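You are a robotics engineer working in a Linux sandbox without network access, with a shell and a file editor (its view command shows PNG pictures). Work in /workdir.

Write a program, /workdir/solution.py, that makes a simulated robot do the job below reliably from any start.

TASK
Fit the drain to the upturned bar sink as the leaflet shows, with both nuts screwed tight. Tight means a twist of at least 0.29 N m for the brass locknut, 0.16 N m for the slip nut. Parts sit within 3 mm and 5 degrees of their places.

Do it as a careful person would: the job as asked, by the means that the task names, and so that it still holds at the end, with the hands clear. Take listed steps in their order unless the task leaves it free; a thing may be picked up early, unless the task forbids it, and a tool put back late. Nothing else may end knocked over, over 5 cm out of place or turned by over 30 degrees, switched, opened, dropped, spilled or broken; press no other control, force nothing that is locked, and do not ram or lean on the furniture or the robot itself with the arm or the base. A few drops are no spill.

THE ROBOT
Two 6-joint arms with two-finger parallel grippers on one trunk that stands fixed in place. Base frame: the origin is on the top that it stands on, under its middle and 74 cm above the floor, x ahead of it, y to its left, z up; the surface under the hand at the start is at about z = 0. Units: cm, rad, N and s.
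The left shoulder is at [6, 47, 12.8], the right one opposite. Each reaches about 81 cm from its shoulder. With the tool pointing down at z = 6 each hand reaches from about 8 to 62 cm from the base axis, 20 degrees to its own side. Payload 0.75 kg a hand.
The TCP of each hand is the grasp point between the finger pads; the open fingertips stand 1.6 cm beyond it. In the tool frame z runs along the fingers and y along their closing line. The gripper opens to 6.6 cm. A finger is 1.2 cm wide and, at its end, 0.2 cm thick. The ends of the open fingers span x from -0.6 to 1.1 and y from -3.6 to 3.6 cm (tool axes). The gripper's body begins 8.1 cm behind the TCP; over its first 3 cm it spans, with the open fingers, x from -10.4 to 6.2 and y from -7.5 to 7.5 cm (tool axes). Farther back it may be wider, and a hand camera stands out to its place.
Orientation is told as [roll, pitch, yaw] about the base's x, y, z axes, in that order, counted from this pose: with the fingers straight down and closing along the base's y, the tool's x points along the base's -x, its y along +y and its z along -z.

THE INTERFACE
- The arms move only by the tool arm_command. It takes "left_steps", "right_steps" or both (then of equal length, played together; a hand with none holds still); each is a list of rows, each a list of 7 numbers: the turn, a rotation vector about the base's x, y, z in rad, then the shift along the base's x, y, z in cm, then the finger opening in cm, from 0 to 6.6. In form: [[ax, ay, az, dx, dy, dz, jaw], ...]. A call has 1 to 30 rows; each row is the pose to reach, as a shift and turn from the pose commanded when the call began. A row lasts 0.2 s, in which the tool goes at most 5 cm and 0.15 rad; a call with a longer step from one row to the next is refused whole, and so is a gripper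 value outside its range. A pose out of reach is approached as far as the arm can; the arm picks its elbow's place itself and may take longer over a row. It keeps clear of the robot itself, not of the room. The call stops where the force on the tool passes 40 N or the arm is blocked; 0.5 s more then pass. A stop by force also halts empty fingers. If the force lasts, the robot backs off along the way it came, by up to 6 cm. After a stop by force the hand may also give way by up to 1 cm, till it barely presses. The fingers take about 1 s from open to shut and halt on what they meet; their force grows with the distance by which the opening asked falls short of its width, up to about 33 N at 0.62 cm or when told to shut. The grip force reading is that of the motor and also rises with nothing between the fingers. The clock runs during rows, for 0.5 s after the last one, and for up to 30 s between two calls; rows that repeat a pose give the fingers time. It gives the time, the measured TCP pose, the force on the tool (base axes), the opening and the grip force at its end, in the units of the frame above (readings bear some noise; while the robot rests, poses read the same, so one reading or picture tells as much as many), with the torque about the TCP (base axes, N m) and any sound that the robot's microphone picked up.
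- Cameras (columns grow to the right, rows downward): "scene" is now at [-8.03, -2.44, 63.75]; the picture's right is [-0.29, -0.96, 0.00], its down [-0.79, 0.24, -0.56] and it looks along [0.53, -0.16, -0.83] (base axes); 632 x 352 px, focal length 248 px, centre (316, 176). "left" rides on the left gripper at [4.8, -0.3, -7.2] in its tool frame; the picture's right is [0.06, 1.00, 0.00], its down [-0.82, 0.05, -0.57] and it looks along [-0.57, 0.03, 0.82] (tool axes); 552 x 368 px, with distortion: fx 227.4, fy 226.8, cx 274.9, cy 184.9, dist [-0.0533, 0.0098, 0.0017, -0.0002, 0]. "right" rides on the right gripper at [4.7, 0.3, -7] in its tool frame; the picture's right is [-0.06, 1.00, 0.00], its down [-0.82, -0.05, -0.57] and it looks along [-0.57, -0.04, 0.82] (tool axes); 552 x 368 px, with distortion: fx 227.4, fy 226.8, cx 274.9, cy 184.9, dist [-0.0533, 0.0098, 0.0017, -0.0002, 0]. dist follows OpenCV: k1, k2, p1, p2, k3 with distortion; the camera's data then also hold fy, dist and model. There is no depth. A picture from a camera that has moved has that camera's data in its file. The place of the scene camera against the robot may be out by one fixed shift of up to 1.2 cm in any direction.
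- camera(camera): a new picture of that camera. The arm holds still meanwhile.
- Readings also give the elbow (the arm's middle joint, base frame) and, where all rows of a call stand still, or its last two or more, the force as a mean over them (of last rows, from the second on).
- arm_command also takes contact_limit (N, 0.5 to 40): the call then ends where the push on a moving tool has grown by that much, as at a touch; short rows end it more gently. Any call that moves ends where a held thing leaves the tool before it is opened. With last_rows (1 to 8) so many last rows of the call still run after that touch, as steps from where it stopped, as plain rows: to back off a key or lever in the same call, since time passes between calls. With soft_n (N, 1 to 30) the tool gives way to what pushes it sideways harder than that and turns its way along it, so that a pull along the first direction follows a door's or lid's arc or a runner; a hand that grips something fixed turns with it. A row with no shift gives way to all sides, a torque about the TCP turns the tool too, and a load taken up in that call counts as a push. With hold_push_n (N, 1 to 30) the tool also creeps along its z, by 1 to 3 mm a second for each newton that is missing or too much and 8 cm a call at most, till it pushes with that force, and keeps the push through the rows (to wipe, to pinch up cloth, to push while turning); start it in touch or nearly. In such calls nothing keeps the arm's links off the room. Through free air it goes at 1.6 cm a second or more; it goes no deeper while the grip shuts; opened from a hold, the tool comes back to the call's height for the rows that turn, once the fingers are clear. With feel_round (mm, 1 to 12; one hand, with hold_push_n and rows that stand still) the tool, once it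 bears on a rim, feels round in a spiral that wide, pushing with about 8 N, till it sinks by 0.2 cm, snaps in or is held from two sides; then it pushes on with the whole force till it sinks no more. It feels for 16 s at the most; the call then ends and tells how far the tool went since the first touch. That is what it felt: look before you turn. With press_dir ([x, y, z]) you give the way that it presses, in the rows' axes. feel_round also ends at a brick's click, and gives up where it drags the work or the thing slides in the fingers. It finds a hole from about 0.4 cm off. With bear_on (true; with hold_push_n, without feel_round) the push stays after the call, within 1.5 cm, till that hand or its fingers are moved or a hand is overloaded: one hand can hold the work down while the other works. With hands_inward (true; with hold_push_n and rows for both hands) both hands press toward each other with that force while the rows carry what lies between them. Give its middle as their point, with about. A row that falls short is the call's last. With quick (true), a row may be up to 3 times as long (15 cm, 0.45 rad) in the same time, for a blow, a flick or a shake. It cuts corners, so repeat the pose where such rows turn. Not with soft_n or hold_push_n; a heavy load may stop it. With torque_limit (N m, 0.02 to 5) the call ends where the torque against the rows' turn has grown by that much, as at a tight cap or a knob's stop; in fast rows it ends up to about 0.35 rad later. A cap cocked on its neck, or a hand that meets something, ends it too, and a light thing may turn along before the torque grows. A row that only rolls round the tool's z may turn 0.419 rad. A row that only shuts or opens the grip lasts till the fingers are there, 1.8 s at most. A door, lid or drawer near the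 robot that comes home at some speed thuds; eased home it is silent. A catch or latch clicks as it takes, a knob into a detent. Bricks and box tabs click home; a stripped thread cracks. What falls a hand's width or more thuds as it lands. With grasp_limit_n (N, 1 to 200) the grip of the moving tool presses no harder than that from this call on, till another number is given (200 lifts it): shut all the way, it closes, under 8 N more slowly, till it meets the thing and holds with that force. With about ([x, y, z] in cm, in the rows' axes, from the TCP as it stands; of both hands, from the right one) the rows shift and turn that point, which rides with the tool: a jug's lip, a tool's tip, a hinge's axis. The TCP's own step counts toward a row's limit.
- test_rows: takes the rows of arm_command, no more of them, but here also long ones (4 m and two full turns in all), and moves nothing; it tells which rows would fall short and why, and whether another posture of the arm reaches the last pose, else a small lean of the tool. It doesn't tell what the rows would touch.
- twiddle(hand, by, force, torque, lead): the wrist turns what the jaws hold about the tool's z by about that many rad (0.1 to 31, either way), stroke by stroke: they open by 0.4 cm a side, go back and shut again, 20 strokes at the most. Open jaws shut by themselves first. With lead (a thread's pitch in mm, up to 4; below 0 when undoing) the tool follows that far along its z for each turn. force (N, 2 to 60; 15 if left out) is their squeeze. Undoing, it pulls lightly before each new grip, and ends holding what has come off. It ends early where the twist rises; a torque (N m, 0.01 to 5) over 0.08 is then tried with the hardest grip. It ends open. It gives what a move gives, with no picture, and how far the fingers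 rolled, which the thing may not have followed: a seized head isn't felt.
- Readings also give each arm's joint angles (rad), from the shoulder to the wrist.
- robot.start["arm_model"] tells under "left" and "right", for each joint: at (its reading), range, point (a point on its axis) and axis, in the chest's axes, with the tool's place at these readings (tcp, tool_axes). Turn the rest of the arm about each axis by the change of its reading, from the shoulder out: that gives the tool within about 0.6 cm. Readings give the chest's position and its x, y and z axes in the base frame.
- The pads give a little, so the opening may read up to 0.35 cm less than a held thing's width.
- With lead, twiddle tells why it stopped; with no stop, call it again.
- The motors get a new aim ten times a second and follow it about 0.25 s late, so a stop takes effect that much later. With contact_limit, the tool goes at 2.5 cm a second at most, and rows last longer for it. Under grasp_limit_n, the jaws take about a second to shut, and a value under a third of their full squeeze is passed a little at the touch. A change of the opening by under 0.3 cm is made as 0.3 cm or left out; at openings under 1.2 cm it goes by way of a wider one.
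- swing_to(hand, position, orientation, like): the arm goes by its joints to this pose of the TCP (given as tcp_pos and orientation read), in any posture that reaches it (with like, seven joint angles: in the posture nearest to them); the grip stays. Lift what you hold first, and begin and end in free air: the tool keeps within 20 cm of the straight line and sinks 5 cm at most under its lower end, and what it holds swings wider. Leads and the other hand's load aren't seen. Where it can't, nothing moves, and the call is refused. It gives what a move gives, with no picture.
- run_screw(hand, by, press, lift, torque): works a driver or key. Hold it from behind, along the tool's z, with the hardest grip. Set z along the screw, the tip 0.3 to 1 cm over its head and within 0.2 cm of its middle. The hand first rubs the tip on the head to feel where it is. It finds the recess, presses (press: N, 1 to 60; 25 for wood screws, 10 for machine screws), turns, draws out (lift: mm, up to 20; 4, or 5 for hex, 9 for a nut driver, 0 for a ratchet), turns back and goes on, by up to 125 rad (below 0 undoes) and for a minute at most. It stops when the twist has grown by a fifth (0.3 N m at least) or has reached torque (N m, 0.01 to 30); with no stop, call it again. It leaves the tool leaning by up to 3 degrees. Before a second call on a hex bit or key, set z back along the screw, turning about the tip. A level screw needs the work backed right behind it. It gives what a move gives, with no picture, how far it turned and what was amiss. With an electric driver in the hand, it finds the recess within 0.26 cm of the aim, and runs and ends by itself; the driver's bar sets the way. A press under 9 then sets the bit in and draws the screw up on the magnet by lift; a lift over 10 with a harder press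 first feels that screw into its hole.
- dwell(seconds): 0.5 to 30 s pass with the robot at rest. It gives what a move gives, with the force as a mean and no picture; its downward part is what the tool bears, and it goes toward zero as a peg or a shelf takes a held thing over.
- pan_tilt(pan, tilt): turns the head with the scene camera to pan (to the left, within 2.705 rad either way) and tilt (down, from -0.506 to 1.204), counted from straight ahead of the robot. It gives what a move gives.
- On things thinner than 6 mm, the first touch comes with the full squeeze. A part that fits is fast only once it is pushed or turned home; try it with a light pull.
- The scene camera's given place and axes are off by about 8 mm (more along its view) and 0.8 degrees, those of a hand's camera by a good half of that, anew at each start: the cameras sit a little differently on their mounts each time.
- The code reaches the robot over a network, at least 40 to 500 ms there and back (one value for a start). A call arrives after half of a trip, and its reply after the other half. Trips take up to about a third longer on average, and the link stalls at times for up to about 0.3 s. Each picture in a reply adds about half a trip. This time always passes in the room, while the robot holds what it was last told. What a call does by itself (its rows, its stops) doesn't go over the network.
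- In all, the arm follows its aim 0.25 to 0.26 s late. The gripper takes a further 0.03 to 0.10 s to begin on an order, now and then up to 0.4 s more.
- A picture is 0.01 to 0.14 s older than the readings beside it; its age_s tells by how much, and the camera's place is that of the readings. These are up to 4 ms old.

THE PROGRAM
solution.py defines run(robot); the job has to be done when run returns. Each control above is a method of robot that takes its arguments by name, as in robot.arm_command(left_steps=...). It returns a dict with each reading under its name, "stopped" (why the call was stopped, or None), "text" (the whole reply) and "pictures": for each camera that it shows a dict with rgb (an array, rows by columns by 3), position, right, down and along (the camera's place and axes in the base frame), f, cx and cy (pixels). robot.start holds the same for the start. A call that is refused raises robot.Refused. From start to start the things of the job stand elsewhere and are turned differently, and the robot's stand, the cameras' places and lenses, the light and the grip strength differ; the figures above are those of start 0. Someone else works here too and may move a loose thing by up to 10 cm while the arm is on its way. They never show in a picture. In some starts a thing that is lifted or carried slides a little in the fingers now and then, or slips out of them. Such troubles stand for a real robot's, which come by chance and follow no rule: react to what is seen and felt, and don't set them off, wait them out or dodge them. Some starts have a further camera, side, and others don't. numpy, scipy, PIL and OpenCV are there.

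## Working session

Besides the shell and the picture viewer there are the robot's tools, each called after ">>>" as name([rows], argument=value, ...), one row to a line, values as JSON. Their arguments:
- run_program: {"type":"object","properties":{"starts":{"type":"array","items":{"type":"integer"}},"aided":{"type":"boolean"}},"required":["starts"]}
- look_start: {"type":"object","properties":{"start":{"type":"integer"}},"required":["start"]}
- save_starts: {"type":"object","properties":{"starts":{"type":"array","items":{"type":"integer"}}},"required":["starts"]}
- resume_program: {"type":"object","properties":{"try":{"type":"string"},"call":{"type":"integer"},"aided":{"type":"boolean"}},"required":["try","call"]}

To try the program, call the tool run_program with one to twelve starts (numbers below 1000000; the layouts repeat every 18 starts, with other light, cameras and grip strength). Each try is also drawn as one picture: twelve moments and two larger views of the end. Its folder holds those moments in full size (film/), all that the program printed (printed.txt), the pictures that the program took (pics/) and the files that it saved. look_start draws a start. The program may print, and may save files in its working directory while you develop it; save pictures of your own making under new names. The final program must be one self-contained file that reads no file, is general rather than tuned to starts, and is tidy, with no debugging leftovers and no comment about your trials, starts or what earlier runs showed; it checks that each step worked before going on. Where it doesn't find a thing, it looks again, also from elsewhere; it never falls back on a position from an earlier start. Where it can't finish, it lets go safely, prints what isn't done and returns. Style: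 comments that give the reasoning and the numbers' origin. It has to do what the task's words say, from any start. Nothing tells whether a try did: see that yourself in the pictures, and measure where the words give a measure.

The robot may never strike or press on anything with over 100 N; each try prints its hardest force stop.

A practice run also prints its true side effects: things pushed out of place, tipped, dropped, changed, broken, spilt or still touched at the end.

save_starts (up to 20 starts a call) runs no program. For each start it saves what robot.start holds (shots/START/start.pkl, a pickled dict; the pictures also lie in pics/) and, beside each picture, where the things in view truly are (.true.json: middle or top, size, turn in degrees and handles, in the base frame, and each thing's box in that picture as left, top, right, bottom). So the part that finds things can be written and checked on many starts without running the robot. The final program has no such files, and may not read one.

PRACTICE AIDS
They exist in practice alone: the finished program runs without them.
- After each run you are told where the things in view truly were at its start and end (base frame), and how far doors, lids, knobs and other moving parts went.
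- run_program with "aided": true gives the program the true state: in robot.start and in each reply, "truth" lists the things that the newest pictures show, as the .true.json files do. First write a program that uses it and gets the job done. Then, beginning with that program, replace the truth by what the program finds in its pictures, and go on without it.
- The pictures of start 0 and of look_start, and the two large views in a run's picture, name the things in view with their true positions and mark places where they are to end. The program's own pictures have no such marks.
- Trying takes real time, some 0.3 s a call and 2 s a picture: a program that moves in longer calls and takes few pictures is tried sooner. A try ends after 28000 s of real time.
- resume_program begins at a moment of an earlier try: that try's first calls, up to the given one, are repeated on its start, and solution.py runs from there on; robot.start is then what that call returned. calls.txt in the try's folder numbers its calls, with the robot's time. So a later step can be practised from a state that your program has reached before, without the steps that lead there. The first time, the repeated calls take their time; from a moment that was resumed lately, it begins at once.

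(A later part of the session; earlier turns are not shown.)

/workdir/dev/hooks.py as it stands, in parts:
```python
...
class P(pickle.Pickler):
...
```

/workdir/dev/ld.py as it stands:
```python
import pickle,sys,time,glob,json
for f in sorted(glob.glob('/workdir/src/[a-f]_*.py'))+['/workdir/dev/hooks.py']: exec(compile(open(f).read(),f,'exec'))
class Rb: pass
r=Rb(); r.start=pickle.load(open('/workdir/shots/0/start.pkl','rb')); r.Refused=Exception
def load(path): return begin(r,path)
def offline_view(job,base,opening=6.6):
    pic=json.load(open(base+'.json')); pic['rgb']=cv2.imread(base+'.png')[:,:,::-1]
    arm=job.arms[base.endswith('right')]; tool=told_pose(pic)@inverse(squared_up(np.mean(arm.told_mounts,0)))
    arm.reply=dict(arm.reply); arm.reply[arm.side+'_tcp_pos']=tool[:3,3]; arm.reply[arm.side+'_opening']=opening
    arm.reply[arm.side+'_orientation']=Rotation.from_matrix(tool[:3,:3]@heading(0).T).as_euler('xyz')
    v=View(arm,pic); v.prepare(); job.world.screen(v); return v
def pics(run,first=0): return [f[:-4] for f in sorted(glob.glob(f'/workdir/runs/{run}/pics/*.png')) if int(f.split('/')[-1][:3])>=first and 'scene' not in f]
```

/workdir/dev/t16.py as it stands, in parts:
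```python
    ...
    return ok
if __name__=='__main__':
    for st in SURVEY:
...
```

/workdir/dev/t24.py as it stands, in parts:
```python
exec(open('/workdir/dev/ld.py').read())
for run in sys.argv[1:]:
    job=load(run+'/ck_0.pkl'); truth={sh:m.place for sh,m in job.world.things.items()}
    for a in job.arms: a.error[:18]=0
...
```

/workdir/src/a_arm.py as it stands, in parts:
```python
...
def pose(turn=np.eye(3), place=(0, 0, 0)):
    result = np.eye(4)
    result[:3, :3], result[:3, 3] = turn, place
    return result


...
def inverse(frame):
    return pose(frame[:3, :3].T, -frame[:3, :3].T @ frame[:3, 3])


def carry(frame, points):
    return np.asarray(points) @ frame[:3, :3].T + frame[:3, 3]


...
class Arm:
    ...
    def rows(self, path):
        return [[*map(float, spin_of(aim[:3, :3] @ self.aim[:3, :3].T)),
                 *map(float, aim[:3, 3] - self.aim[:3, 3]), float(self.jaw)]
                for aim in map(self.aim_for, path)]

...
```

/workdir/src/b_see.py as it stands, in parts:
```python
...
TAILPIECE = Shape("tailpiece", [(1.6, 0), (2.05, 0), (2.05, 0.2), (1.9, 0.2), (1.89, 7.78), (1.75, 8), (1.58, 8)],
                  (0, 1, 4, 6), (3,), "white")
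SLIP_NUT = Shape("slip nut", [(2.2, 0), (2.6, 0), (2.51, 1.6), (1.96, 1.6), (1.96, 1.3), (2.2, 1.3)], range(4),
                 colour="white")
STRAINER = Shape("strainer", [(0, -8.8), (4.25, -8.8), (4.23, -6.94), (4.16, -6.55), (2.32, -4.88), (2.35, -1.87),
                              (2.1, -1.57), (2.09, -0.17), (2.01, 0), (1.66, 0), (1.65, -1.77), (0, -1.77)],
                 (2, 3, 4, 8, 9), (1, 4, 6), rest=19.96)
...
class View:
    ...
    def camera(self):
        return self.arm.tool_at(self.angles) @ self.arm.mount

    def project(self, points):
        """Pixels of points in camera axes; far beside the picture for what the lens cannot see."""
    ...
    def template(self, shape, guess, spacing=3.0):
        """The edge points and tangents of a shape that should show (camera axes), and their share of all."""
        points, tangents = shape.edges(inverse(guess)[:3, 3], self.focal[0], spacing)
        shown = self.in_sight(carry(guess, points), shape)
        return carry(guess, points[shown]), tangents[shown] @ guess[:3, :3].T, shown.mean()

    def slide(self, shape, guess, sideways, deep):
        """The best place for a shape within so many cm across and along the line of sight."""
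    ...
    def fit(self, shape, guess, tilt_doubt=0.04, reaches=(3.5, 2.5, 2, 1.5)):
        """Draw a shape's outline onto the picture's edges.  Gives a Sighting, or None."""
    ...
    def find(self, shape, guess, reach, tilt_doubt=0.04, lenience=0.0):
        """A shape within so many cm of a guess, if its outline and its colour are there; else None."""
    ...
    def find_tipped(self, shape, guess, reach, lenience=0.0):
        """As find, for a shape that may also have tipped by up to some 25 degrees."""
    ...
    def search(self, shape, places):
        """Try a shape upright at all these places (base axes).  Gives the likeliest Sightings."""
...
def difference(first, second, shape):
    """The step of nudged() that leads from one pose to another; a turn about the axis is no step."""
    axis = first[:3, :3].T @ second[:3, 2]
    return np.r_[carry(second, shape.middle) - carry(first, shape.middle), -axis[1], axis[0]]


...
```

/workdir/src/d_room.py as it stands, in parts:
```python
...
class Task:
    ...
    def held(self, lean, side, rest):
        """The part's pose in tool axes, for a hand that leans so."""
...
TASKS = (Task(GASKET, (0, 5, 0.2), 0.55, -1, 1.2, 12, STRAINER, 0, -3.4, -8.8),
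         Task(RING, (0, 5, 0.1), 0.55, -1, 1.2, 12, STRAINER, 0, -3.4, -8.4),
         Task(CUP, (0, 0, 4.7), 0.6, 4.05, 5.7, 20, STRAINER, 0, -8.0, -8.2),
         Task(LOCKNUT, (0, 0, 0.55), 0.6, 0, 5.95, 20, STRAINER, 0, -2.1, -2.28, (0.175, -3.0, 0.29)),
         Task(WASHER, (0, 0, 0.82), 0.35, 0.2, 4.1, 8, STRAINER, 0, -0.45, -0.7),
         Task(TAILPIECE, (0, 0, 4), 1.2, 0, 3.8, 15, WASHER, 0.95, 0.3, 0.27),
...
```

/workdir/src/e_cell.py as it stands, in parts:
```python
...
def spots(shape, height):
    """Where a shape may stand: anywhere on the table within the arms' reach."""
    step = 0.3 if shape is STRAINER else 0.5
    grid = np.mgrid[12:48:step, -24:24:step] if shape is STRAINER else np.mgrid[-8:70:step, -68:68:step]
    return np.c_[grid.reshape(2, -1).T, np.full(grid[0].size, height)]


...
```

View /workdir/tmp/m.png

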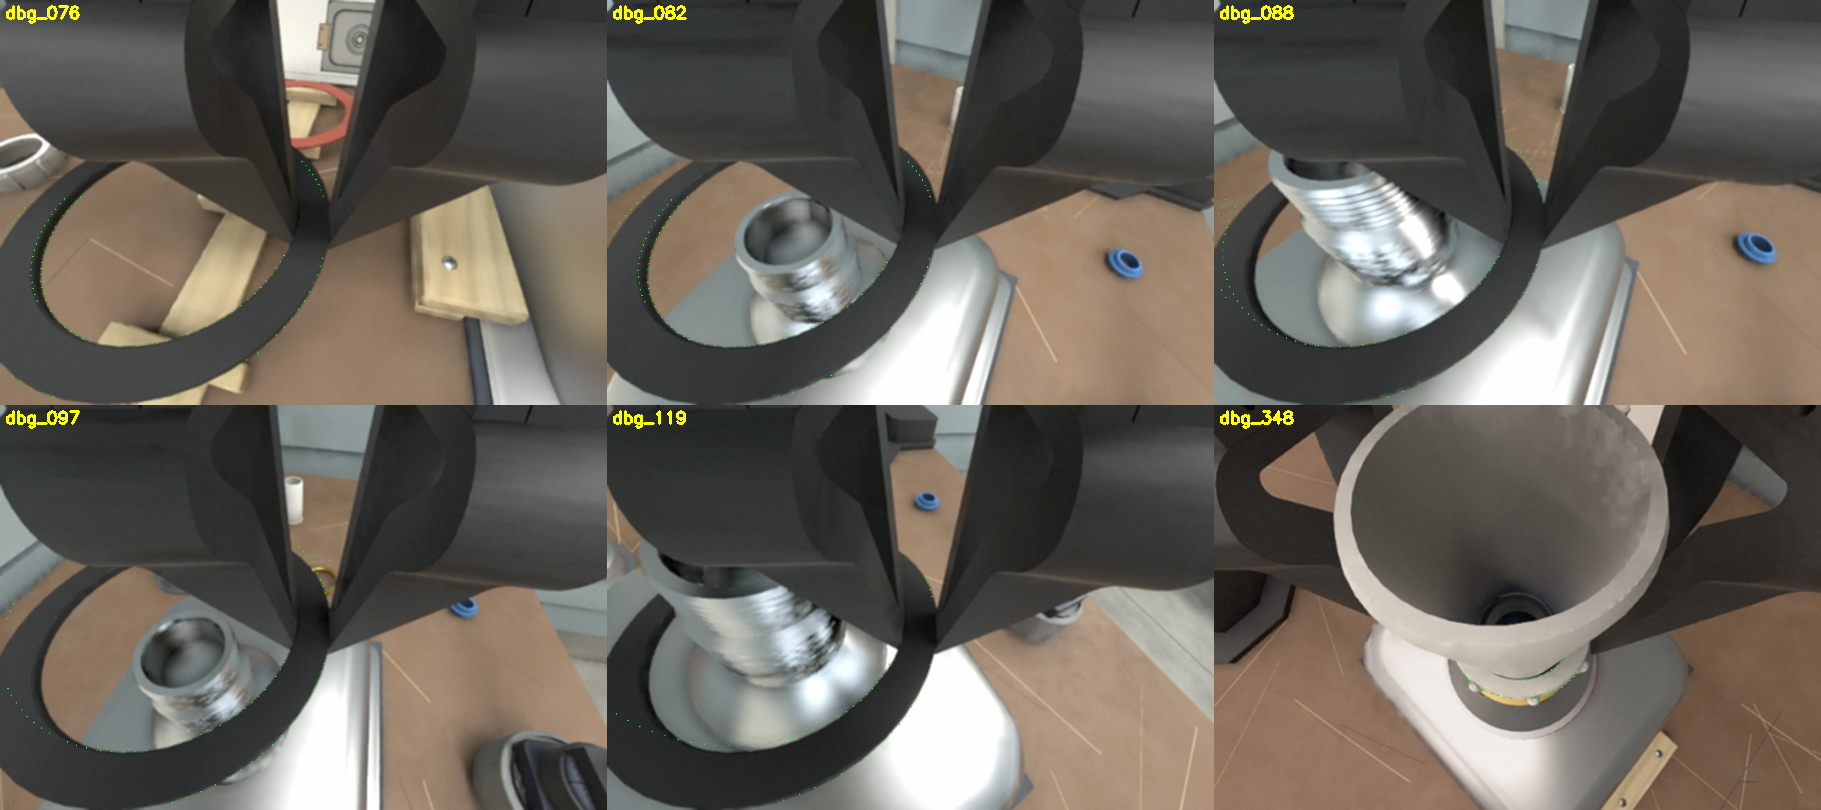

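```bash
cd /workdir; cat > dev/t25.py <<'EOF'
exec(open('/workdir/dev/ld.py').read())
import re
def held_cases(run):
    cams=[int(l.split()[0]) for l in open(f'/workdir/runs/{run}/calls.txt') if 'camera' in l]; P=pics(run,1); assert len(P)==len(cams),(len(P),len(cams))
    task=None
    for l in open(f'/workdir/runs/{run}/printed.txt'):
        m=re.match(r'  \[c(\d+) \d+s\] plan (.*) \[.*\] (left|right) \S+ (\S+) (\S+)',l)
        if m: task=[t for t in TASKS if t.shape.name==m[2]][0]; lean=float(m[4]); first=True
        m=re.match(r'  \[c(\d+) \d+s\] held',l)
        if m: yield int(m[1]),P[cams.index(int(m[1]))],task,lean,first; first=False
if __name__=='__main__':
  for run in sys.argv[2:]:
    job=load(run+'/ck_0.pkl')
    for c,b,task,lean,first in held_cases(run):
        if task.shape.name not in sys.argv[1]: continue
        v=offline_view(job,b,task.width-0.15); v.blockers=[e for e in v.blockers if e[0] is STRAINER]; M=v.arm.mount
        if task.shape is SLIP_NUT: v.blockers.append((TAILPIECE,inverse(v.camera)@pose(place=job.strainer+0.27*Z)))
        if first:
            opts=[task.held(lean,s,task.shape.rest) for s in (-1,1)]
            fs=[v.find(task.shape,inverse(M)@h,0.9,0.12,0.3) for h in opts]; k=max((0,1),key=lambda k: fs[k].quality if fs[k] else 0); held=opts[k]
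        a=v.find(task.shape,inverse(M)@held,0.9,0.12,0.4); t=v.find_tipped(task.shape,inverse(M)@held,0.9,0.17)
        f=lambda s: 'None' if s is None else 'q %.2f sh %.2f sd %.3f %s'%(s.quality,s.share,np.sqrt(s.spread[3,3]+s.spread[4,4]),difference(held,M@s.frame,task.shape).round(2))
        print(run[-2:],c,task.shape.name[-6:],f(a),'' if t and a and abs(t.quality-a.quality)<1e-9 else '  | '+f(t))
        if first and a: held=M@a.frame
EOF
python3 dev/t25.py "rubber gasket" 017_start50 017_start36 017_start41; grep -h "held \[" runs/01[67]*/printed.txt | python3 -c "
import sys,re,numpy as np
for l in sys.stdin:
    v=np.array(re.findall(r'-?\d+\.\d*',l.split('held')[1]),float)
    if np.linalg.norm(v[:3])>0.3 or np.linalg.norm(v[3:5])>0.04: print(l.rstrip())"
```

```text
50 76 gasket q 0.70 sh 0.38 sd 0.007 [-0.08 -0.02 -0.15  0.01 -0.01]   | q 0.77 sh 0.39 sd 0.009 [-0.09  0.05  0.05  0.04  0.01]
50 78 gasket q 0.59 sh 0.39 sd 0.007 [ 0.    0.01  0.03  0.   -0.01] 
50 82 gasket q 0.57 sh 0.39 sd 0.007 [ 0.    0.01  0.04  0.   -0.01]   | q 0.58 sh 0.37 sd 0.008 [-0.02  0.03 -0.09  0.04 -0.05]
50 88 gasket q 0.63 sh 0.38 sd 0.007 [ 0.01  0.01  0.03  0.   -0.01] 
50 91 gasket q 0.69 sh 0.37 sd 0.008 [ 0.01  0.01  0.02  0.   -0.01]   | q 0.72 sh 0.37 sd 0.010 [0.02 0.09 0.25 0.03 0.02]
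50 93 gasket q 0.61 sh 0.37 sd 0.008 [ 0.01  0.02  0.03  0.01 -0.02]   | q 0.68 sh 0.37 sd 0.011 [0.02 0.1  0.29 0.03 0.02]
50 97 gasket q 0.58 sh 0.39 sd 0.007 [ 0.01  0.01  0.05 -0.   -0.01]   | q 0.69 sh 0.23 sd 0.015 [ 0.   -0.1  -1.06  0.23 -0.13]
50 100 gasket q 0.57 sh 0.39 sd 0.008 [ 0.01  0.02  0.04 -0.   -0.01]   | q 0.64 sh 0.39 sd 0.010 [0.02 0.1  0.3  0.03 0.02]
50 108 gasket q 0.59 sh 0.39 sd 0.008 [ 0.02  0.02  0.04 -0.01 -0.01]   | q 0.69 sh 0.40 sd 0.009 [0.02 0.09 0.27 0.03 0.01]
50 111 gasket q 0.58 sh 0.39 sd 0.008 [ 0.02  0.02  0.05 -0.   -0.01]   | q 0.65 sh 0.40 sd 0.010 [0.02 0.1  0.28 0.03 0.02]
50 119 gasket q 0.64 sh 0.38 sd 0.008 [ 0.01  0.03  0.05  0.   -0.02]   | q 0.69 sh 0.38 sd 0.011 [0.02 0.09 0.3  0.03 0.02]
50 122 gasket q 0.69 sh 0.33 sd 0.008 [-0.03  0.01 -0.15  0.04 -0.01]   | q 0.74 sh 0.33 sd 0.011 [-0.01  0.07 -0.1   0.12  0.02]
50 127 gasket q 0.62 sh 0.36 sd 0.008 [-0.02  0.02 -0.13  0.03 -0.01]   | q 0.75 sh 0.23 sd 0.013 [-0.04 -0.11 -1.05  0.24 -0.1 ]
36 75 gasket q 0.75 sh 0.23 sd 0.008 [ 0.05  0.01  0.07 -0.   -0.02] 
36 77 gasket q 0.73 sh 0.23 sd 0.008 [-0.    0.    0.01  0.    0.  ] 
36 81 gasket q 0.71 sh 0.23 sd 0.008 [-0.   -0.    0.02  0.    0.  ] 
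36 89 gasket q 0.72 sh 0.23 sd 0.008 [-0.01 -0.    0.02  0.    0.  ] 
36 99 gasket q 0.74 sh 0.21 sd 0.008 [-0.01  0.    0.02  0.    0.  ]   | q 0.75 sh 0.18 sd 0.010 [-0.05 -0.01 -0.25 -0.06 -0.02]
41 75 gasket q 0.67 sh 0.39 sd 0.007 [ 0.13 -0.01 -0.31  0.01 -0.03] 
41 77 gasket q 0.59 sh 0.39 sd 0.007 [ 0.03  0.    0.   -0.    0.  ]   | q 0.68 sh 0.39 sd 0.010 [0.06 0.07 0.23 0.02 0.04]
41 81 gasket q 0.63 sh 0.39 sd 0.007 [ 0.04  0.    0.   -0.    0.  ]   | q 0.67 sh 0.39 sd 0.010 [0.07 0.08 0.25 0.02 0.04]
41 87 gasket q 0.68 sh 0.39 sd 0.007 [ 0.05 -0.01  0.02 -0.01  0.  ]   | q 0.75 sh 0.39 sd 0.010 [0.08 0.07 0.24 0.02 0.04]
  [c79 210s] held [-0.251 -0.031 -0.233  0.033 -0.026] 0.789
  [c80 196s] held [0.138 0.133 0.308 0.048 0.018] 0.78
  [c82 217s] held [-0.007 -0.12  -0.267 -0.032 -0.025] 0.652
  [c95 266s] held [-0.004  0.137  0.385  0.039  0.044] 0.679
  [c109 314s] held [ 0.044 -0.068  0.133 -0.049  0.017] 0.722
  [c175 513s] held [ 0.026  0.021  0.053 -0.04   0.036] 0.767
  [c178 533s] held [-0.102  0.009  0.314  0.026 -0.114] 0.687
  [c186 567s] held [ 0.015 -0.007 -0.078  0.052  0.121] 0.752
  [c189 584s] held [-0.004  0.007  0.063 -0.029 -0.105] 0.718
  [c198 608s] held [-0.     0.004 -0.001 -0.082 -0.012] 0.94
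  [c200 612s] held [-0.225 -0.012  0.052  0.059 -0.05 ] 0.904
  [c76 208s] held [ 0.26  -0.008 -0.202 -0.024 -0.008] 0.817
  [c303 921s] held [ 0.184  0.017 -0.119  0.009  0.044] 0.82
  [c336 1009s] held [-0.211 -0.124 -0.023  0.048  0.025] 0.743
  [c311 1150s] held [ 0.015 -0.003 -0.009  0.012 -0.062] 0.851
  [c75 413s] held [ 0.164  0.011 -0.303 -0.015 -0.014] 0.796
  [c333 1223s] held [-0.016  0.002  0.044  0.    -0.05 ] 0.931
  [c387 1382s] held [ 0.071  0.003  0.403  0.01  -0.   ] 0.799
  [c396 1401s] held [ 0.091  0.001  0.51  -0.005 -0.002] 0.877
  [c413 1446s] held [ 0.047 -0.021  0.138 -0.06   0.007] 0.785
  [c75 411s] held [ 0.12  -0.016 -0.338  0.016 -0.026] 0.759
  [c329 1277s] held [ 0.026 -0.016  0.993  0.005 -0.005] 0.853
  [c127 644s] held [0.325 0.01  0.56  0.003 0.03 ] 0.921
  [c348 1292s] held [ 0.138 -0.049 -0.337 -0.1   -0.   ] 0.852
  [c352 1305s] held [ 0.018  0.07  -0.006 -0.063 -0.075] 0.741
  [c354 1309s] held [-0.097 -0.087  0.258 -0.04   0.003] 0.804
  [c119 540s] held [ 0.062  0.027  0.051 -0.031 -0.04 ] 0.857
  [c82 432s] held [-0.034 -0.002  0.53  -0.023  0.001] 0.694
  [c111 526s] held [ 0.315  0.025  0.013  0.003 -0.01 ] 0.882
  [c113 546s] held [ 0.053 -0.023  0.25  -0.021 -0.04 ] 0.806
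  [c145 639s] held [ 0.02   0.012  0.437  0.005 -0.007] 0.842
  [c190 776s] held [-0.019  0.01  -0.05   0.037  0.039] 0.681
  [c204 827s] held [-0.009 -0.004  0.059  0.011 -0.042] 0.762
  [c322 1177s] held [-0.625 -0.275  0.304  0.094  0.263] 0.696
  [c324 1196s] held [ 0.491  0.199 -0.215 -0.066 -0.181] 0.658
  [c328 1211s] held [-0.122 -0.114  0.379  0.05   0.097] 0.629
  [c336 1231s] held [-0.073  0.387 -0.028 -0.124 -0.017] 0.717
  [c339 1242s] held [ 0.038 -0.444  0.057  0.119  0.017] 0.603
  [c342 1254s] held [ 0.2    0.129 -0.22  -0.019 -0.017] 0.726
  [c76 427s] held [-0.1    0.057  0.063  0.04   0.007] 0.771
  [c88 528s] held [-0.02  -0.133 -1.016  0.142 -0.108] 0.657
  [c91 549s] held [ 0.014 -0.062 -0.416  0.028 -0.09 ] 0.62
  [c93 568s] held [ 0.006  0.13   1.222 -0.204  0.168] 0.683
  [c97 600s] held [-0.019 -0.096 -0.993  0.216 -0.094] 0.701
  [c119 720s] held [-0.087 -0.495 -1.231  0.301 -0.019] 0.561
  [c122 738s] held [ 0.044  0.441  1.019 -0.251  0.024] 0.778
  [c127 758s] held [ 0.006 -0.037 -0.215  0.004 -0.045] 0.697
  [c73 307s] held [ 0.239  0.023 -0.315 -0.037 -0.015] 0.868
  [c104 443s] held [ 0.255  0.022  0.234 -0.013 -0.009] 0.814
  [c203 766s] held [ 0.151  0.002  0.341 -0.001  0.037] 0.875
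  [c316 1070s] held [ 0.066 -0.007  0.268  0.003  0.067] 0.952
  [c338 1130s] held [-0.097 -0.097  0.211  0.043  0.091] 0.754
  [c340 1150s] held [ 0.117  0.033 -0.617 -0.022 -0.038] 0.729
  [c346 1173s] held [0.002 0.045 0.497 0.    0.031] 0.684
  [c367 1239s] held [-0.519  0.004  0.156  0.001 -0.002] 0.842
```

```bash
cd /workdir; cat > dev/t26.py <<'EOF'
exec(open('/workdir/dev/ld.py').read())
job=load('017_start50/ck_0.pkl'); P=np.array([31.8,-42.2,0]); rows=[]; sh=TAILPIECE
for b in pics('017_start50',1)[:20]:
    v=offline_view(job,b); g=inverse(v.camera)@pose(place=P)
    pts,_,share=v.template(sh,g)
    if share<0.5: continue
    c=v.project(carry(g,4*Z)).astype(int); x0,y0=np.clip(c-60,0,[552-120,368-120])
    im=cv2.resize(v.image[y0:y0+120,x0:x0+120,::-1].astype(np.uint8),(360,360),interpolation=cv2.INTER_CUBIC)
    for u in v.project(pts): cv2.circle(im,tuple(((u-[x0,y0]+.5)*3).astype(int)),1,(0,255,0),-1)
    m=cv2.resize((np.dstack([v.colours['steel'],v.colours['table'],v.colours['white']])[y0:y0+120,x0:x0+120]*255).astype(np.uint8),(360,360),interpolation=cv2.INTER_NEAREST)
    rows.append(np.vstack([im,m]))
    g2,sc=v.slide(sh,g,1,1); s=v.fit(sh,g2); print(b[-9:],share,sc,s and (s.quality,(v.camera@s.frame)[:3,3]),v.arm.table_tone,[(round(float(e.merit),2),(v.camera@e.frame)[:3,3]) for e in v.search(sh,spots(sh,0))])
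cv2.imwrite('tmp/m.png',np.hstack(rows[:5]))
EOF
python3 dev/t26.py; grep gather runs/017_start50/printed.txt; grep -h "gather tailp" runs/017_*/printed.txt
```

```text
/021_left 1.0 0.7669943910403179 (np.float64(0.9310344827586207), array([ 31.762, -41.719,   0.402])) [0.207 0.237 4.61 ] [(0.02, array([47.577, 15.383, -2.563])), (-0.0, array([72.812,  2.42 , -1.484])), (-0.01, array([66.298,  1.945,  2.632]))]
/023_left 1.0 0.7679641991030752 (np.float64(0.8888888888888888), array([ 31.632, -41.878,   0.307])) [0.201 0.221 4.639] [(0.02, array([70.233, -8.199,  0.604])), (0.0, array([70.852, -8.084, -2.782])), (0.0, array([ 70.409, -17.144,  -2.413]))]
037_right 1.0 0.9462400260092317 (np.float64(0.9387755102040817), array([ 31.764, -42.345,   0.071])) [0.207 0.24  4.543] [(0.17, array([ 71.35 , -67.412,  -1.202])), (0.07, array([ 63.674, -63.719,   2.434])), (-0.01, array([ 72.639, -39.322,  -1.111]))]
040_right 1.0 0.9452527268278024 (np.float64(0.9444444444444444), array([ 31.836, -42.29 ,  -0.007])) [0.21  0.245 4.563] [(0.02, array([ 22.207, -63.936,   3.787])), (0.01, array([ 67.311, -41.471,  -0.33 ])), (-0.0, array([ 71.21 , -43.263,  -2.866]))]
055_right 1.0 0.9422017473303771 (np.float64(0.9183673469387755), array([ 31.944, -42.335,  -0.356])) [0.198 0.225 4.662] [(0.06, array([ 40.9  , -24.727,  -0.682])), (0.0, array([  7.763, -63.193,   2.739])), (-0.0, array([ 20.698, -16.105,   2.923]))]
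057_right 1.0 0.8624605575886535 (np.float64(0.9629629629629629), array([ 31.91 , -42.307,  -0.163])) [0.198 0.228 4.722] []
060_right 1.0 0.8992875231198979 (np.float64(0.9565217391304348), array([ 31.835, -42.39 ,  -0.063])) [0.2   0.229 4.594] [(0.03, array([ 67.349, -20.184,   3.234])), (-0.0, array([ 65.139, -18.768,   1.281]))]
  [c48 180s] gather strainer [0.36, 0.08, 0.09, 0.1, 0.26, 0.28, 0.31, 0.34]
  [c48 194s] gather rubber gasket [0.19, 0.27, 0.31, 0.6, 0.62, 0.62]
  [c48 206s] gather friction ring [0.32, 0.46, 0.49, 0.67, 0.78, 0.81, 0.88, 0.89]
  [c48 231s] gather pressure cup [0.37, 0.47, 0.54, 0.58, 0.64, 0.65]
  [c48 238s] gather locknut [0.1, 0.19, 0.25, 0.32, 0.45, 0.49]
  [c48 242s] gather sealing washer [0.35, 0.33, 0.47, 0.56, 0.64]
  [c48 250s] gather tailpiece [0.25]
  [c48 258s] gather slip nut [0.64, 0.74, 0.74, 0.77, 0.81]
  [c48 226s] gather tailpiece [0.7, 0.7, 0.74, 0.75]
  [c48 170s] gather tailpiece [0.65, 0.7, 0.71, 0.74]
  [c48 245s] gather tailpiece [0.11, 0.17, 0.58, 0.47, 0.48, 0.56, 0.58, 0.58, 0.62]
  [c48 233s] gather tailpiece [0.82]
  [c48 244s] gather tailpiece [0.67, 0.69, 0.65, 0.7, 0.73]
  [c48 220s] gather tailpiece [0.47]
  [c48 245s] gather tailpiece [0.63, 0.65]
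  [c48 175s] gather tailpiece [0.08, 0.08, 0.09, 0.12, 0.14, 0.15]
  [c48 217s] gather tailpiece [0.6, 0.68]
  [c48 237s] gather tailpiece [0.46, 0.53, 0.6, 0.74]
  [c48 250s] gather tailpiece [0.25]
  [c48 140s] gather tailpiece [0.28, 0.42, 0.62]
```

View /workdir/tmp/m.png

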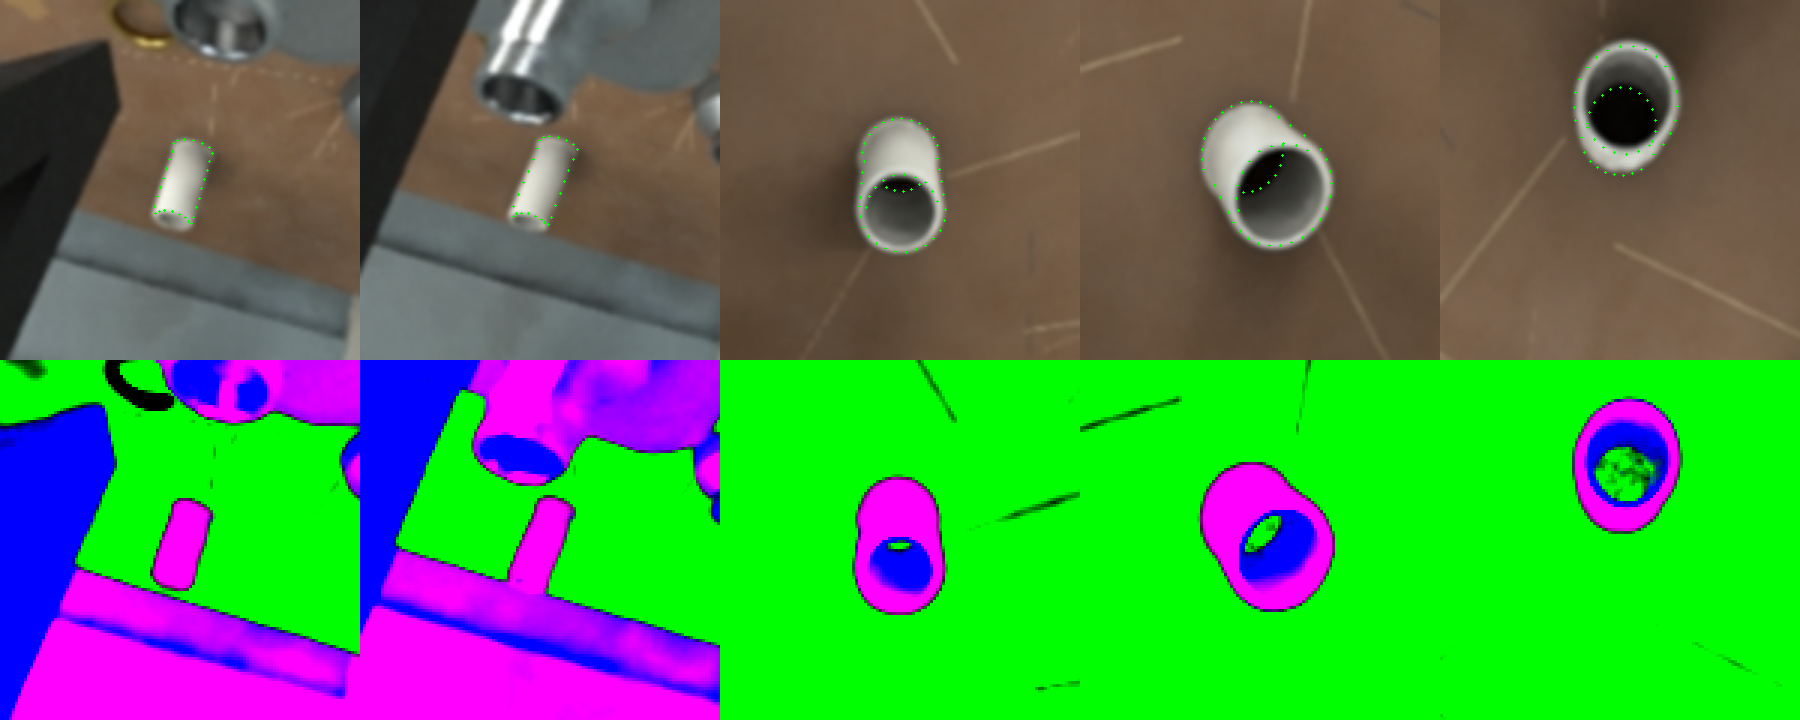

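```bash
cd /workdir; ls; wc -l src/*.py dev/*.py; cat src/a_arm.py
```

```text
dev
pics
runs
shots
solution.py
src
start0
tmp
   311 src/a_arm.py
   424 src/b_see.py
   143 src/c_world.py
   181 src/d_room.py
   209 src/e_cell.py
   314 src/f_job.py
    40 dev/ba.py
    86 dev/ba2.py
    31 dev/base0.py
     9 dev/e1.py
    46 dev/e2.py
    51 dev/e3.py
    31 dev/e4.py
    38 dev/e5.py
    33 dev/e6.py
    29 dev/e7.py
    20 dev/geo.py
    48 dev/hooks.py
   122 dev/lathe.py
    12 dev/ld.py
    14 dev/mont.py
    45 dev/off.py
    14 dev/r1.py
     6 dev/r2.py
    43 dev/sfm.py
    30 dev/t1.py
    11 dev/t10.py
    13 dev/t11.py
    23 dev/t12.py
    15 dev/t13.py
    16 dev/t14.py
    13 dev/t15.py
    34 dev/t16.py
    22 dev/t17.py
    43 dev/t18.py
    11 dev/t19.py
    26 dev/t2.py
    19 dev/t20.py
     7 dev/t21.py
    11 dev/t22.py
    28 dev/t23.py
    12 dev/t24.py
    24 dev/t25.py
    13 dev/t26.py
    70 dev/t3.py
    43 dev/t4.py
    17 dev/t5.py
    11 dev/t6.py
    37 dev/t7.py
    38 dev/t8.py
    48 dev/t9.py
  2935 total
"""Fit the drain to the upturned bar sink, in the order that the leaflet shows.

The arms' readings are degrees and centimetres off, and the fits leave about a
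millimetre.  So every picture of the hand cameras serves two ends: it finds the
parts, which are all bodies of revolution of known outline, and it calibrates
the arm that took it.  Units: cm, rad, N.  Poses are 4 x 4 matrices.
"""
import cv2
import numpy as np
from scipy.linalg import block_diag
from scipy.spatial.transform import Rotation

X, Y, Z = np.eye(3)


class Trouble(Exception):
    """A step that cannot be finished; the text says why."""


class Mishap(Trouble):
    """A step that went wrong in a way that another go may put right."""


# --------------------------------------------------------------------- poses

def spin(vector):
    return cv2.Rodrigues(np.asarray(vector, float))[0]


def spin_of(matrix):
    return Rotation.from_matrix(matrix).as_rotvec()


def pose(turn=np.eye(3), place=(0, 0, 0)):
    result = np.eye(4)
    result[:3, :3], result[:3, 3] = turn, place
    return result


def moved(start, shift):
    return pose(start[:3, :3], start[:3, 3] + shift)


def inverse(frame):
    return pose(frame[:3, :3].T, -frame[:3, :3].T @ frame[:3, 3])


def carry(frame, points):
    return np.asarray(points) @ frame[:3, :3].T + frame[:3, 3]


def between(first, last, share):
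    turn = spin(share * spin_of(last[:3, :3] @ first[:3, :3].T))
    return pose(turn @ first[:3, :3], first[:3, 3] + share * (last[:3, 3] - first[:3, 3]))


def length(vector):
    return np.linalg.norm(vector, axis=-1)


def tilt(frame):
    return np.arccos(np.clip(frame[2, 2], -1, 1))


def heading(azimuth, lean=0.0):
    """Tool axes with the fingers down, leaning towards the azimuth about their closing line."""
    return spin(Z * azimuth) @ spin(Y * (np.pi - lean))


# ----------------------------------------------------------------------- arm

OPEN = 6.6
# Links and joint ranges as robot.start["arm_model"] has them, with the arm straight up.
LINKS = np.array([[0, 0, 0], [5.95, 0, 30], [0, 0, 30], [0, 0, 0], [0, 0, 0], [0, 0, 19.98]])
JOINT_AXES = np.array([Z, Y, Y, Z, Y, Z])
LOWEST = np.array([-3.05, -1.81, 0.22, -3.05, -1.83, -3.05])
HIGHEST = np.array([3.05, 1.22, 3.10, 3.05, 2.19, 3.05])
# A joint comes to rest anywhere within this band of its aim (dry friction, rad) ...
FRICTION = np.array([7, 14, 13, 3, 6, 7]) * 1e-3
# ... and the band's middle hangs below the aim by this much per cm of the weight's lever.
SAG = np.array([0, 0.33, 0.33, 0.5, 0.5, 0]) * 1e-3
# A joint's miss below this shifts the tool by about half a millimetre, and is let be.
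NEAR_ENOUGH = np.array([1, 1.5, 2, 3, 3, 3]) * 1e-3
# What is unknown about an arm, with its likely size.
OFFSET, FLEX, STAND, TIP, CAM_TURN, CAM_SHIFT = (
    slice(0, 6), slice(6, 12), slice(12, 15), slice(15, 18), slice(18, 21), slice(21, 24))
DOUBT = np.r_[0.02, 0.03, 0.03, 0.05, 0.05, 0.05,  1e-7, 1e-4, 1e-4, 3e-4, 3e-4, 1e-7,
              [0.7] * 3, 0.005, 0.005, 1e-6, [0.007] * 3, [0.45] * 3]


class Arm:
    """One arm: its calibration, and moves that are given as true poses of the TCP."""

    def __init__(self, robot, side):
        self.robot, self.side = robot, side
        self.shoulder = np.array([6, 47 if side == "left" else -47, 12.8])
        self.error = np.zeros(len(DOUBT))
        self.jaw = OPEN
        self.drag = np.array([-FRICTION, FRICTION])
        self.table_tone = (0.25, 0.25, 4.6)
        self.reply = robot.start
        self.told_mounts = [inverse(self.read_pose()) @ told_pose(robot.start["pictures"][side])]
        self.aim, self.sure = self.aim_for(self.angles), False

    def chain(self, angles):
        """The tool's pose at these angles, and each joint's place and axis."""
        turn, place, places, axes = np.eye(3), self.shoulder, [], []
        for angle, axis, link in zip(angles, JOINT_AXES, LINKS):
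            places.append(place)
            axes.append(turn @ axis)
            turn = turn @ spin(axis * angle)
            place = place + turn @ link
        return pose(turn, place), np.array(places), np.array(axes)

    def unchain(self, tool):
        """The angles for a pose, elbow up; beyond reach the arm comes out straight."""
        wrist = carry(tool, -LINKS[5]) - self.shoulder
        upper, fore = length(LINKS[1]), length(LINKS[2])
        crank = np.arctan2(LINKS[1, 0], LINKS[1, 2])
        bend = np.arccos(np.clip((wrist @ wrist - upper**2 - fore**2) / (2 * upper * fore), -1, 1))
        swing = np.arctan2(wrist[1], wrist[0])
        lift = np.arctan2(length(wrist[:2]), wrist[2]) - crank - np.arctan2(
            fore * np.sin(bend), upper + fore * np.cos(bend))
        rest = (spin(Z * swing) @ spin(Y * (lift + bend + crank))).T @ tool[:3, :3]
        return np.array([swing, lift, bend + crank, np.arctan2(rest[1, 2], rest[0, 2]),
                         np.arccos(np.clip(rest[2, 2], -1, 1)), np.arctan2(rest[2, 1], -rest[2, 0])])

    def levers(self, angles):
        """The weight's lever about each joint: the hand, and half as much at the elbow."""
        tool, places, axes = self.chain(angles)
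        result = (np.cross(Z, carry(tool, -14 * Z) - places) * axes).sum(1)
        result[1] += 0.5 * np.cross(Z, places[2] - places[1]) @ axes[1]
        return result

    def stand(self):
        return pose(spin(self.error[TIP]), self.shoulder + self.error[STAND]) @ pose(place=-self.shoulder)

    def true_angles(self, angles):
        return angles + self.error[OFFSET] + self.error[FLEX] * self.levers(angles)

    def tool_at(self, angles):
        return self.stand() @ self.chain(self.true_angles(angles))[0]

    def angles_for(self, tool):
        """What the joints read when the tool truly has this pose."""
        angles = self.unchain(inverse(self.stand()) @ tool) - self.error[OFFSET]
        return angles - self.error[FLEX] * self.levers(angles)

    def ease(self, tool):
        """How freely the arm moves at a pose: the elbow's bend (rad), or less near a joint's end.

        A straight wrist, or one over the shoulder, counts as an end too: joints whirl there.
        So does an upper arm that leans out sideways past the arm's own foot: a wall may be there.
        """
        true = self.unchain(inverse(self.stand()) @ tool)
        angles = true - self.error[OFFSET]
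        wrist = length((carry(tool, -LINKS[5]) - self.shoulder)[:2])
        outward = LINKS[1, 2] * np.sin(true[1]) * np.sin(true[0]) * np.sign(self.shoulder[1])
        return min(min(true[2], angles[2]) - LOWEST[2], 2.5 * (HIGHEST - angles).min(), 1.5 * (angles[4] - 0.1),
                   2.5 * np.delete(angles - LOWEST, 2).min(), wrist / 10 - 0.7, 1 - outward / 10)

    @property
    def mount(self):
        return remount(self.told_mounts[0], np.r_[self.error[CAM_TURN], self.error[CAM_SHIFT]])

    def reading(self, name):
        return np.array(self.reply[f"{self.side}_{name}"], float)

    def read_pose(self):
        turn = Rotation.from_euler("xyz", self.reading("orientation")).as_matrix()
        return pose(turn @ heading(0), self.reading("tcp_pos"))

    @property
    def angles(self):
        return self.unchain(self.read_pose())

    @property
    def tool(self):
        return self.tool_at(self.angles)

    def aim_for(self, angles):
        return self.chain(angles - SAG * self.levers(angles))[0]

    def find_aim(self):
        """Rows count from the commanded pose, which no reading gives, and which a stop shifts.

        In free air, come to it from both sides: friction's misses cancel in the mean.
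        """
        middle, swing, rests = self.aimed, 3 * FRICTION * [1, 1, -1, 1, 1, 1], []
        for sense in (1, -1):
            if not self.play([middle + sense * share * swing for share in (0.5, 1, 1, 0.6, 0.25, 0)]):
                return
            rests.append(self.angles)
        note("aim", self.side, (np.mean(rests, 0) - middle) * 1e3, (rests[0] - rests[1]) * 500, self.drag.mean(0) * 1e3)
        self.aim, self.sure = self.aim_for(np.mean(rests, 0)), True
        self.drag -= self.drag.mean(0)

    def rows(self, path):
        return [[*map(float, spin_of(aim[:3, :3] @ self.aim[:3, :3].T)),
                 *map(float, aim[:3, 3] - self.aim[:3, 3]), float(self.jaw)]
                for aim in map(self.aim_for, path)]

    def play(self, path, finer=True, **options):
        """Run through joint angles, one set a row.  Tells whether the arm got through."""
        for first in range(0, len(path), 30):
            part = path[first:first + 30]
            try:
                self.reply = self.robot.arm_command(**{self.side + "_steps": self.rows(part)}, **options)
            except self.robot.Refused:
                if not finer:
                    raise
                rest = [self.aimed, *path[first:]]
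                return self.play([a + (b - a) * k / 3 for a, b in zip(rest, rest[1:]) for k in (1, 2, 3)], False, **options)
            if self.reply["stopped"] or "out of reach" in self.reply["text"]:
                # The robot then takes the pose that it has reached for its command.
                self.aim, self.sure = self.read_pose(), False
                return False
            self.aim = self.aim_for(part[-1])
        return True

    @property
    def aimed(self):
        """The angles round which the arm rests under its present aim."""
        angles = self.unchain(self.aim)
        return angles + SAG * self.levers(angles + SAG * self.levers(angles))

    def line(self, first, last):
        """Joint angles on the way from pose to pose, finely spaced.

        Where the arm swings, the wrist goes in an arc round the shoulder, since a straight line
        past it would throw the elbow out; it rolls the way round that its range allows.
        """
        change = self.angles_for(last) - self.angles_for(first)
        yaw, shares = change[0] - change[5], np.linspace(0, 1, 25)
        unrolled = pose(spin(-Z * yaw) @ last[:3, :3], last[:3, 3])
        tools = [between(first, unrolled, share) for share in shares]
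        tools = [pose(spin(Z * yaw * share) @ tool[:3, :3], tool[:3, 3]) for tool, share in zip(tools, shares)]
        if abs(yaw) + abs(change[0]) > 0.3:
            wrists = [(carry(tool, -LINKS[5]) - self.shoulder) * [1, 1, 0] for tool in tools]
            growth = length(wrists[-1]) / length(wrists[0]) - 1
            swing = np.arctan2(*wrists[-1][1::-1]) - np.arctan2(*wrists[0][1::-1])
            tools = [moved(tool, spin(Z * swing * share) @ wrists[0] * (1 + growth * share) - wrist)
                     for tool, wrist, share in zip(tools, wrists, shares)]
        return [self.angles_for(tool) for tool in tools]

    def go(self, *stops, stride=3.5):
        """Go through poses in free air, in rows that start and end gently and keep a row's limits."""
        stops = (self.tool_at(self.aimed),) + stops
        path = []
        for first, last in zip(stops, stops[1:]):
            fine = np.array(self.line(first, last))
            tools = [self.chain(angles)[0] for angles in fine]
            rows = np.cumsum([0] + [max(length(b[:3, 3] - a[:3, 3]) / stride, 1e-4,
                                        length(spin_of(b[:3, :3] @ a[:3, :3].T)) / 0.125) for a, b in zip(tools, tools[1:])])
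            speed = np.r_[0.35, 0.7, np.ones(max(int(rows[-1]) - 1, 0)), 0.7, 0.35] if rows[-1] > 0.5 else [1]
            if rows[-1] > 0.01:
                marks = rows[-1] * np.cumsum(speed) / np.sum(speed)
                path += list(np.transpose([np.interp(marks, rows, joint) for joint in fine.T]))
        return self.play(path)

    def nudge(self, tool, stride=0.6):
        """Go straight to a pose close by, with each joint's aim ahead by what its friction swallows."""
        now, first = self.angles, self.tool
        way = self.angles_for(tool) - now
        lag, sense, forward = self.aimed - now, np.sign(way), (way > 0).astype(int)
        drag = sense * self.drag[forward, range(6)]
        # A joint that is still behind keeps its lead, so it is pushed harder with each go, within a bound.
        lead = sense * np.clip(sense * lag, drag - 0.15 * FRICTION, drag + 1.5 * FRICTION)
        count = 1 + int(np.ceil(max(length(tool[:3, 3] - first[:3, 3]) / stride, np.abs(way).max() / 0.1)))
        moving = np.abs(way) > NEAR_ENOUGH
        through = self.play([np.where(moving, self.angles_for(between(first, tool, share)) + lead, now + lag)
                             for share in np.arange(1, count + 1) / count])
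        slid = moving & (sense * (self.angles - now) > np.maximum(3e-3, 0.6 * np.abs(way)))
        if through:
            met = sense * np.clip(sense * (self.aimed - self.angles), -0.5 * FRICTION, 2.5 * FRICTION)
            self.drag[forward, range(6)] += 0.5 * slid * (met - sense * drag)
        return through

    def settle(self, tool, sideways=0.07, upward=0.15, goes=6):
        """Nudge until the TCP is at a pose within these cm.  Gives what it still misses by."""
        for _ in range(goes):
            miss = self.tool[:3, 3] - tool[:3, 3]
            turn = length(spin_of(self.tool[:3, :3] @ tool[:3, :3].T))
            if length(miss[:2]) < sideways and abs(miss[2]) < upward and turn < 0.015 or not self.nudge(tool):
                break
        return self.tool[:3, 3] - tool[:3, 3]

    def centred(self, tool):
        """The angles to aim at so that friction leaves the arm nearest to a pose, whichever way it comes."""
        return self.angles_for(tool) + self.drag.mean(0)

    def set_jaw(self, opening, force=200):
        """Open or shut the fingers where the hand stands.  Gives the opening that they reach."""
        self.jaw = opening
        self.reply = self.robot.arm_command(**{self.side + "_steps": [[0] * 6 + [float(opening)]] * 2},
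                                            grasp_limit_n=force)
        return float(self.reading("opening"))


def squared_up(frame):
    left, _, right = np.linalg.svd(frame[:3, :3])
    return pose(left @ right, frame[:3, 3])


def told_pose(picture):
    """Where the robot believes the camera of a picture to be."""
    return squared_up(pose(np.c_[picture["right"], picture["down"], picture["along"]], picture["position"]))


def remount(mount, change):
    return pose(spin(change[:3]) @ mount[:3, :3], mount[:3, 3] + change[3:])
```

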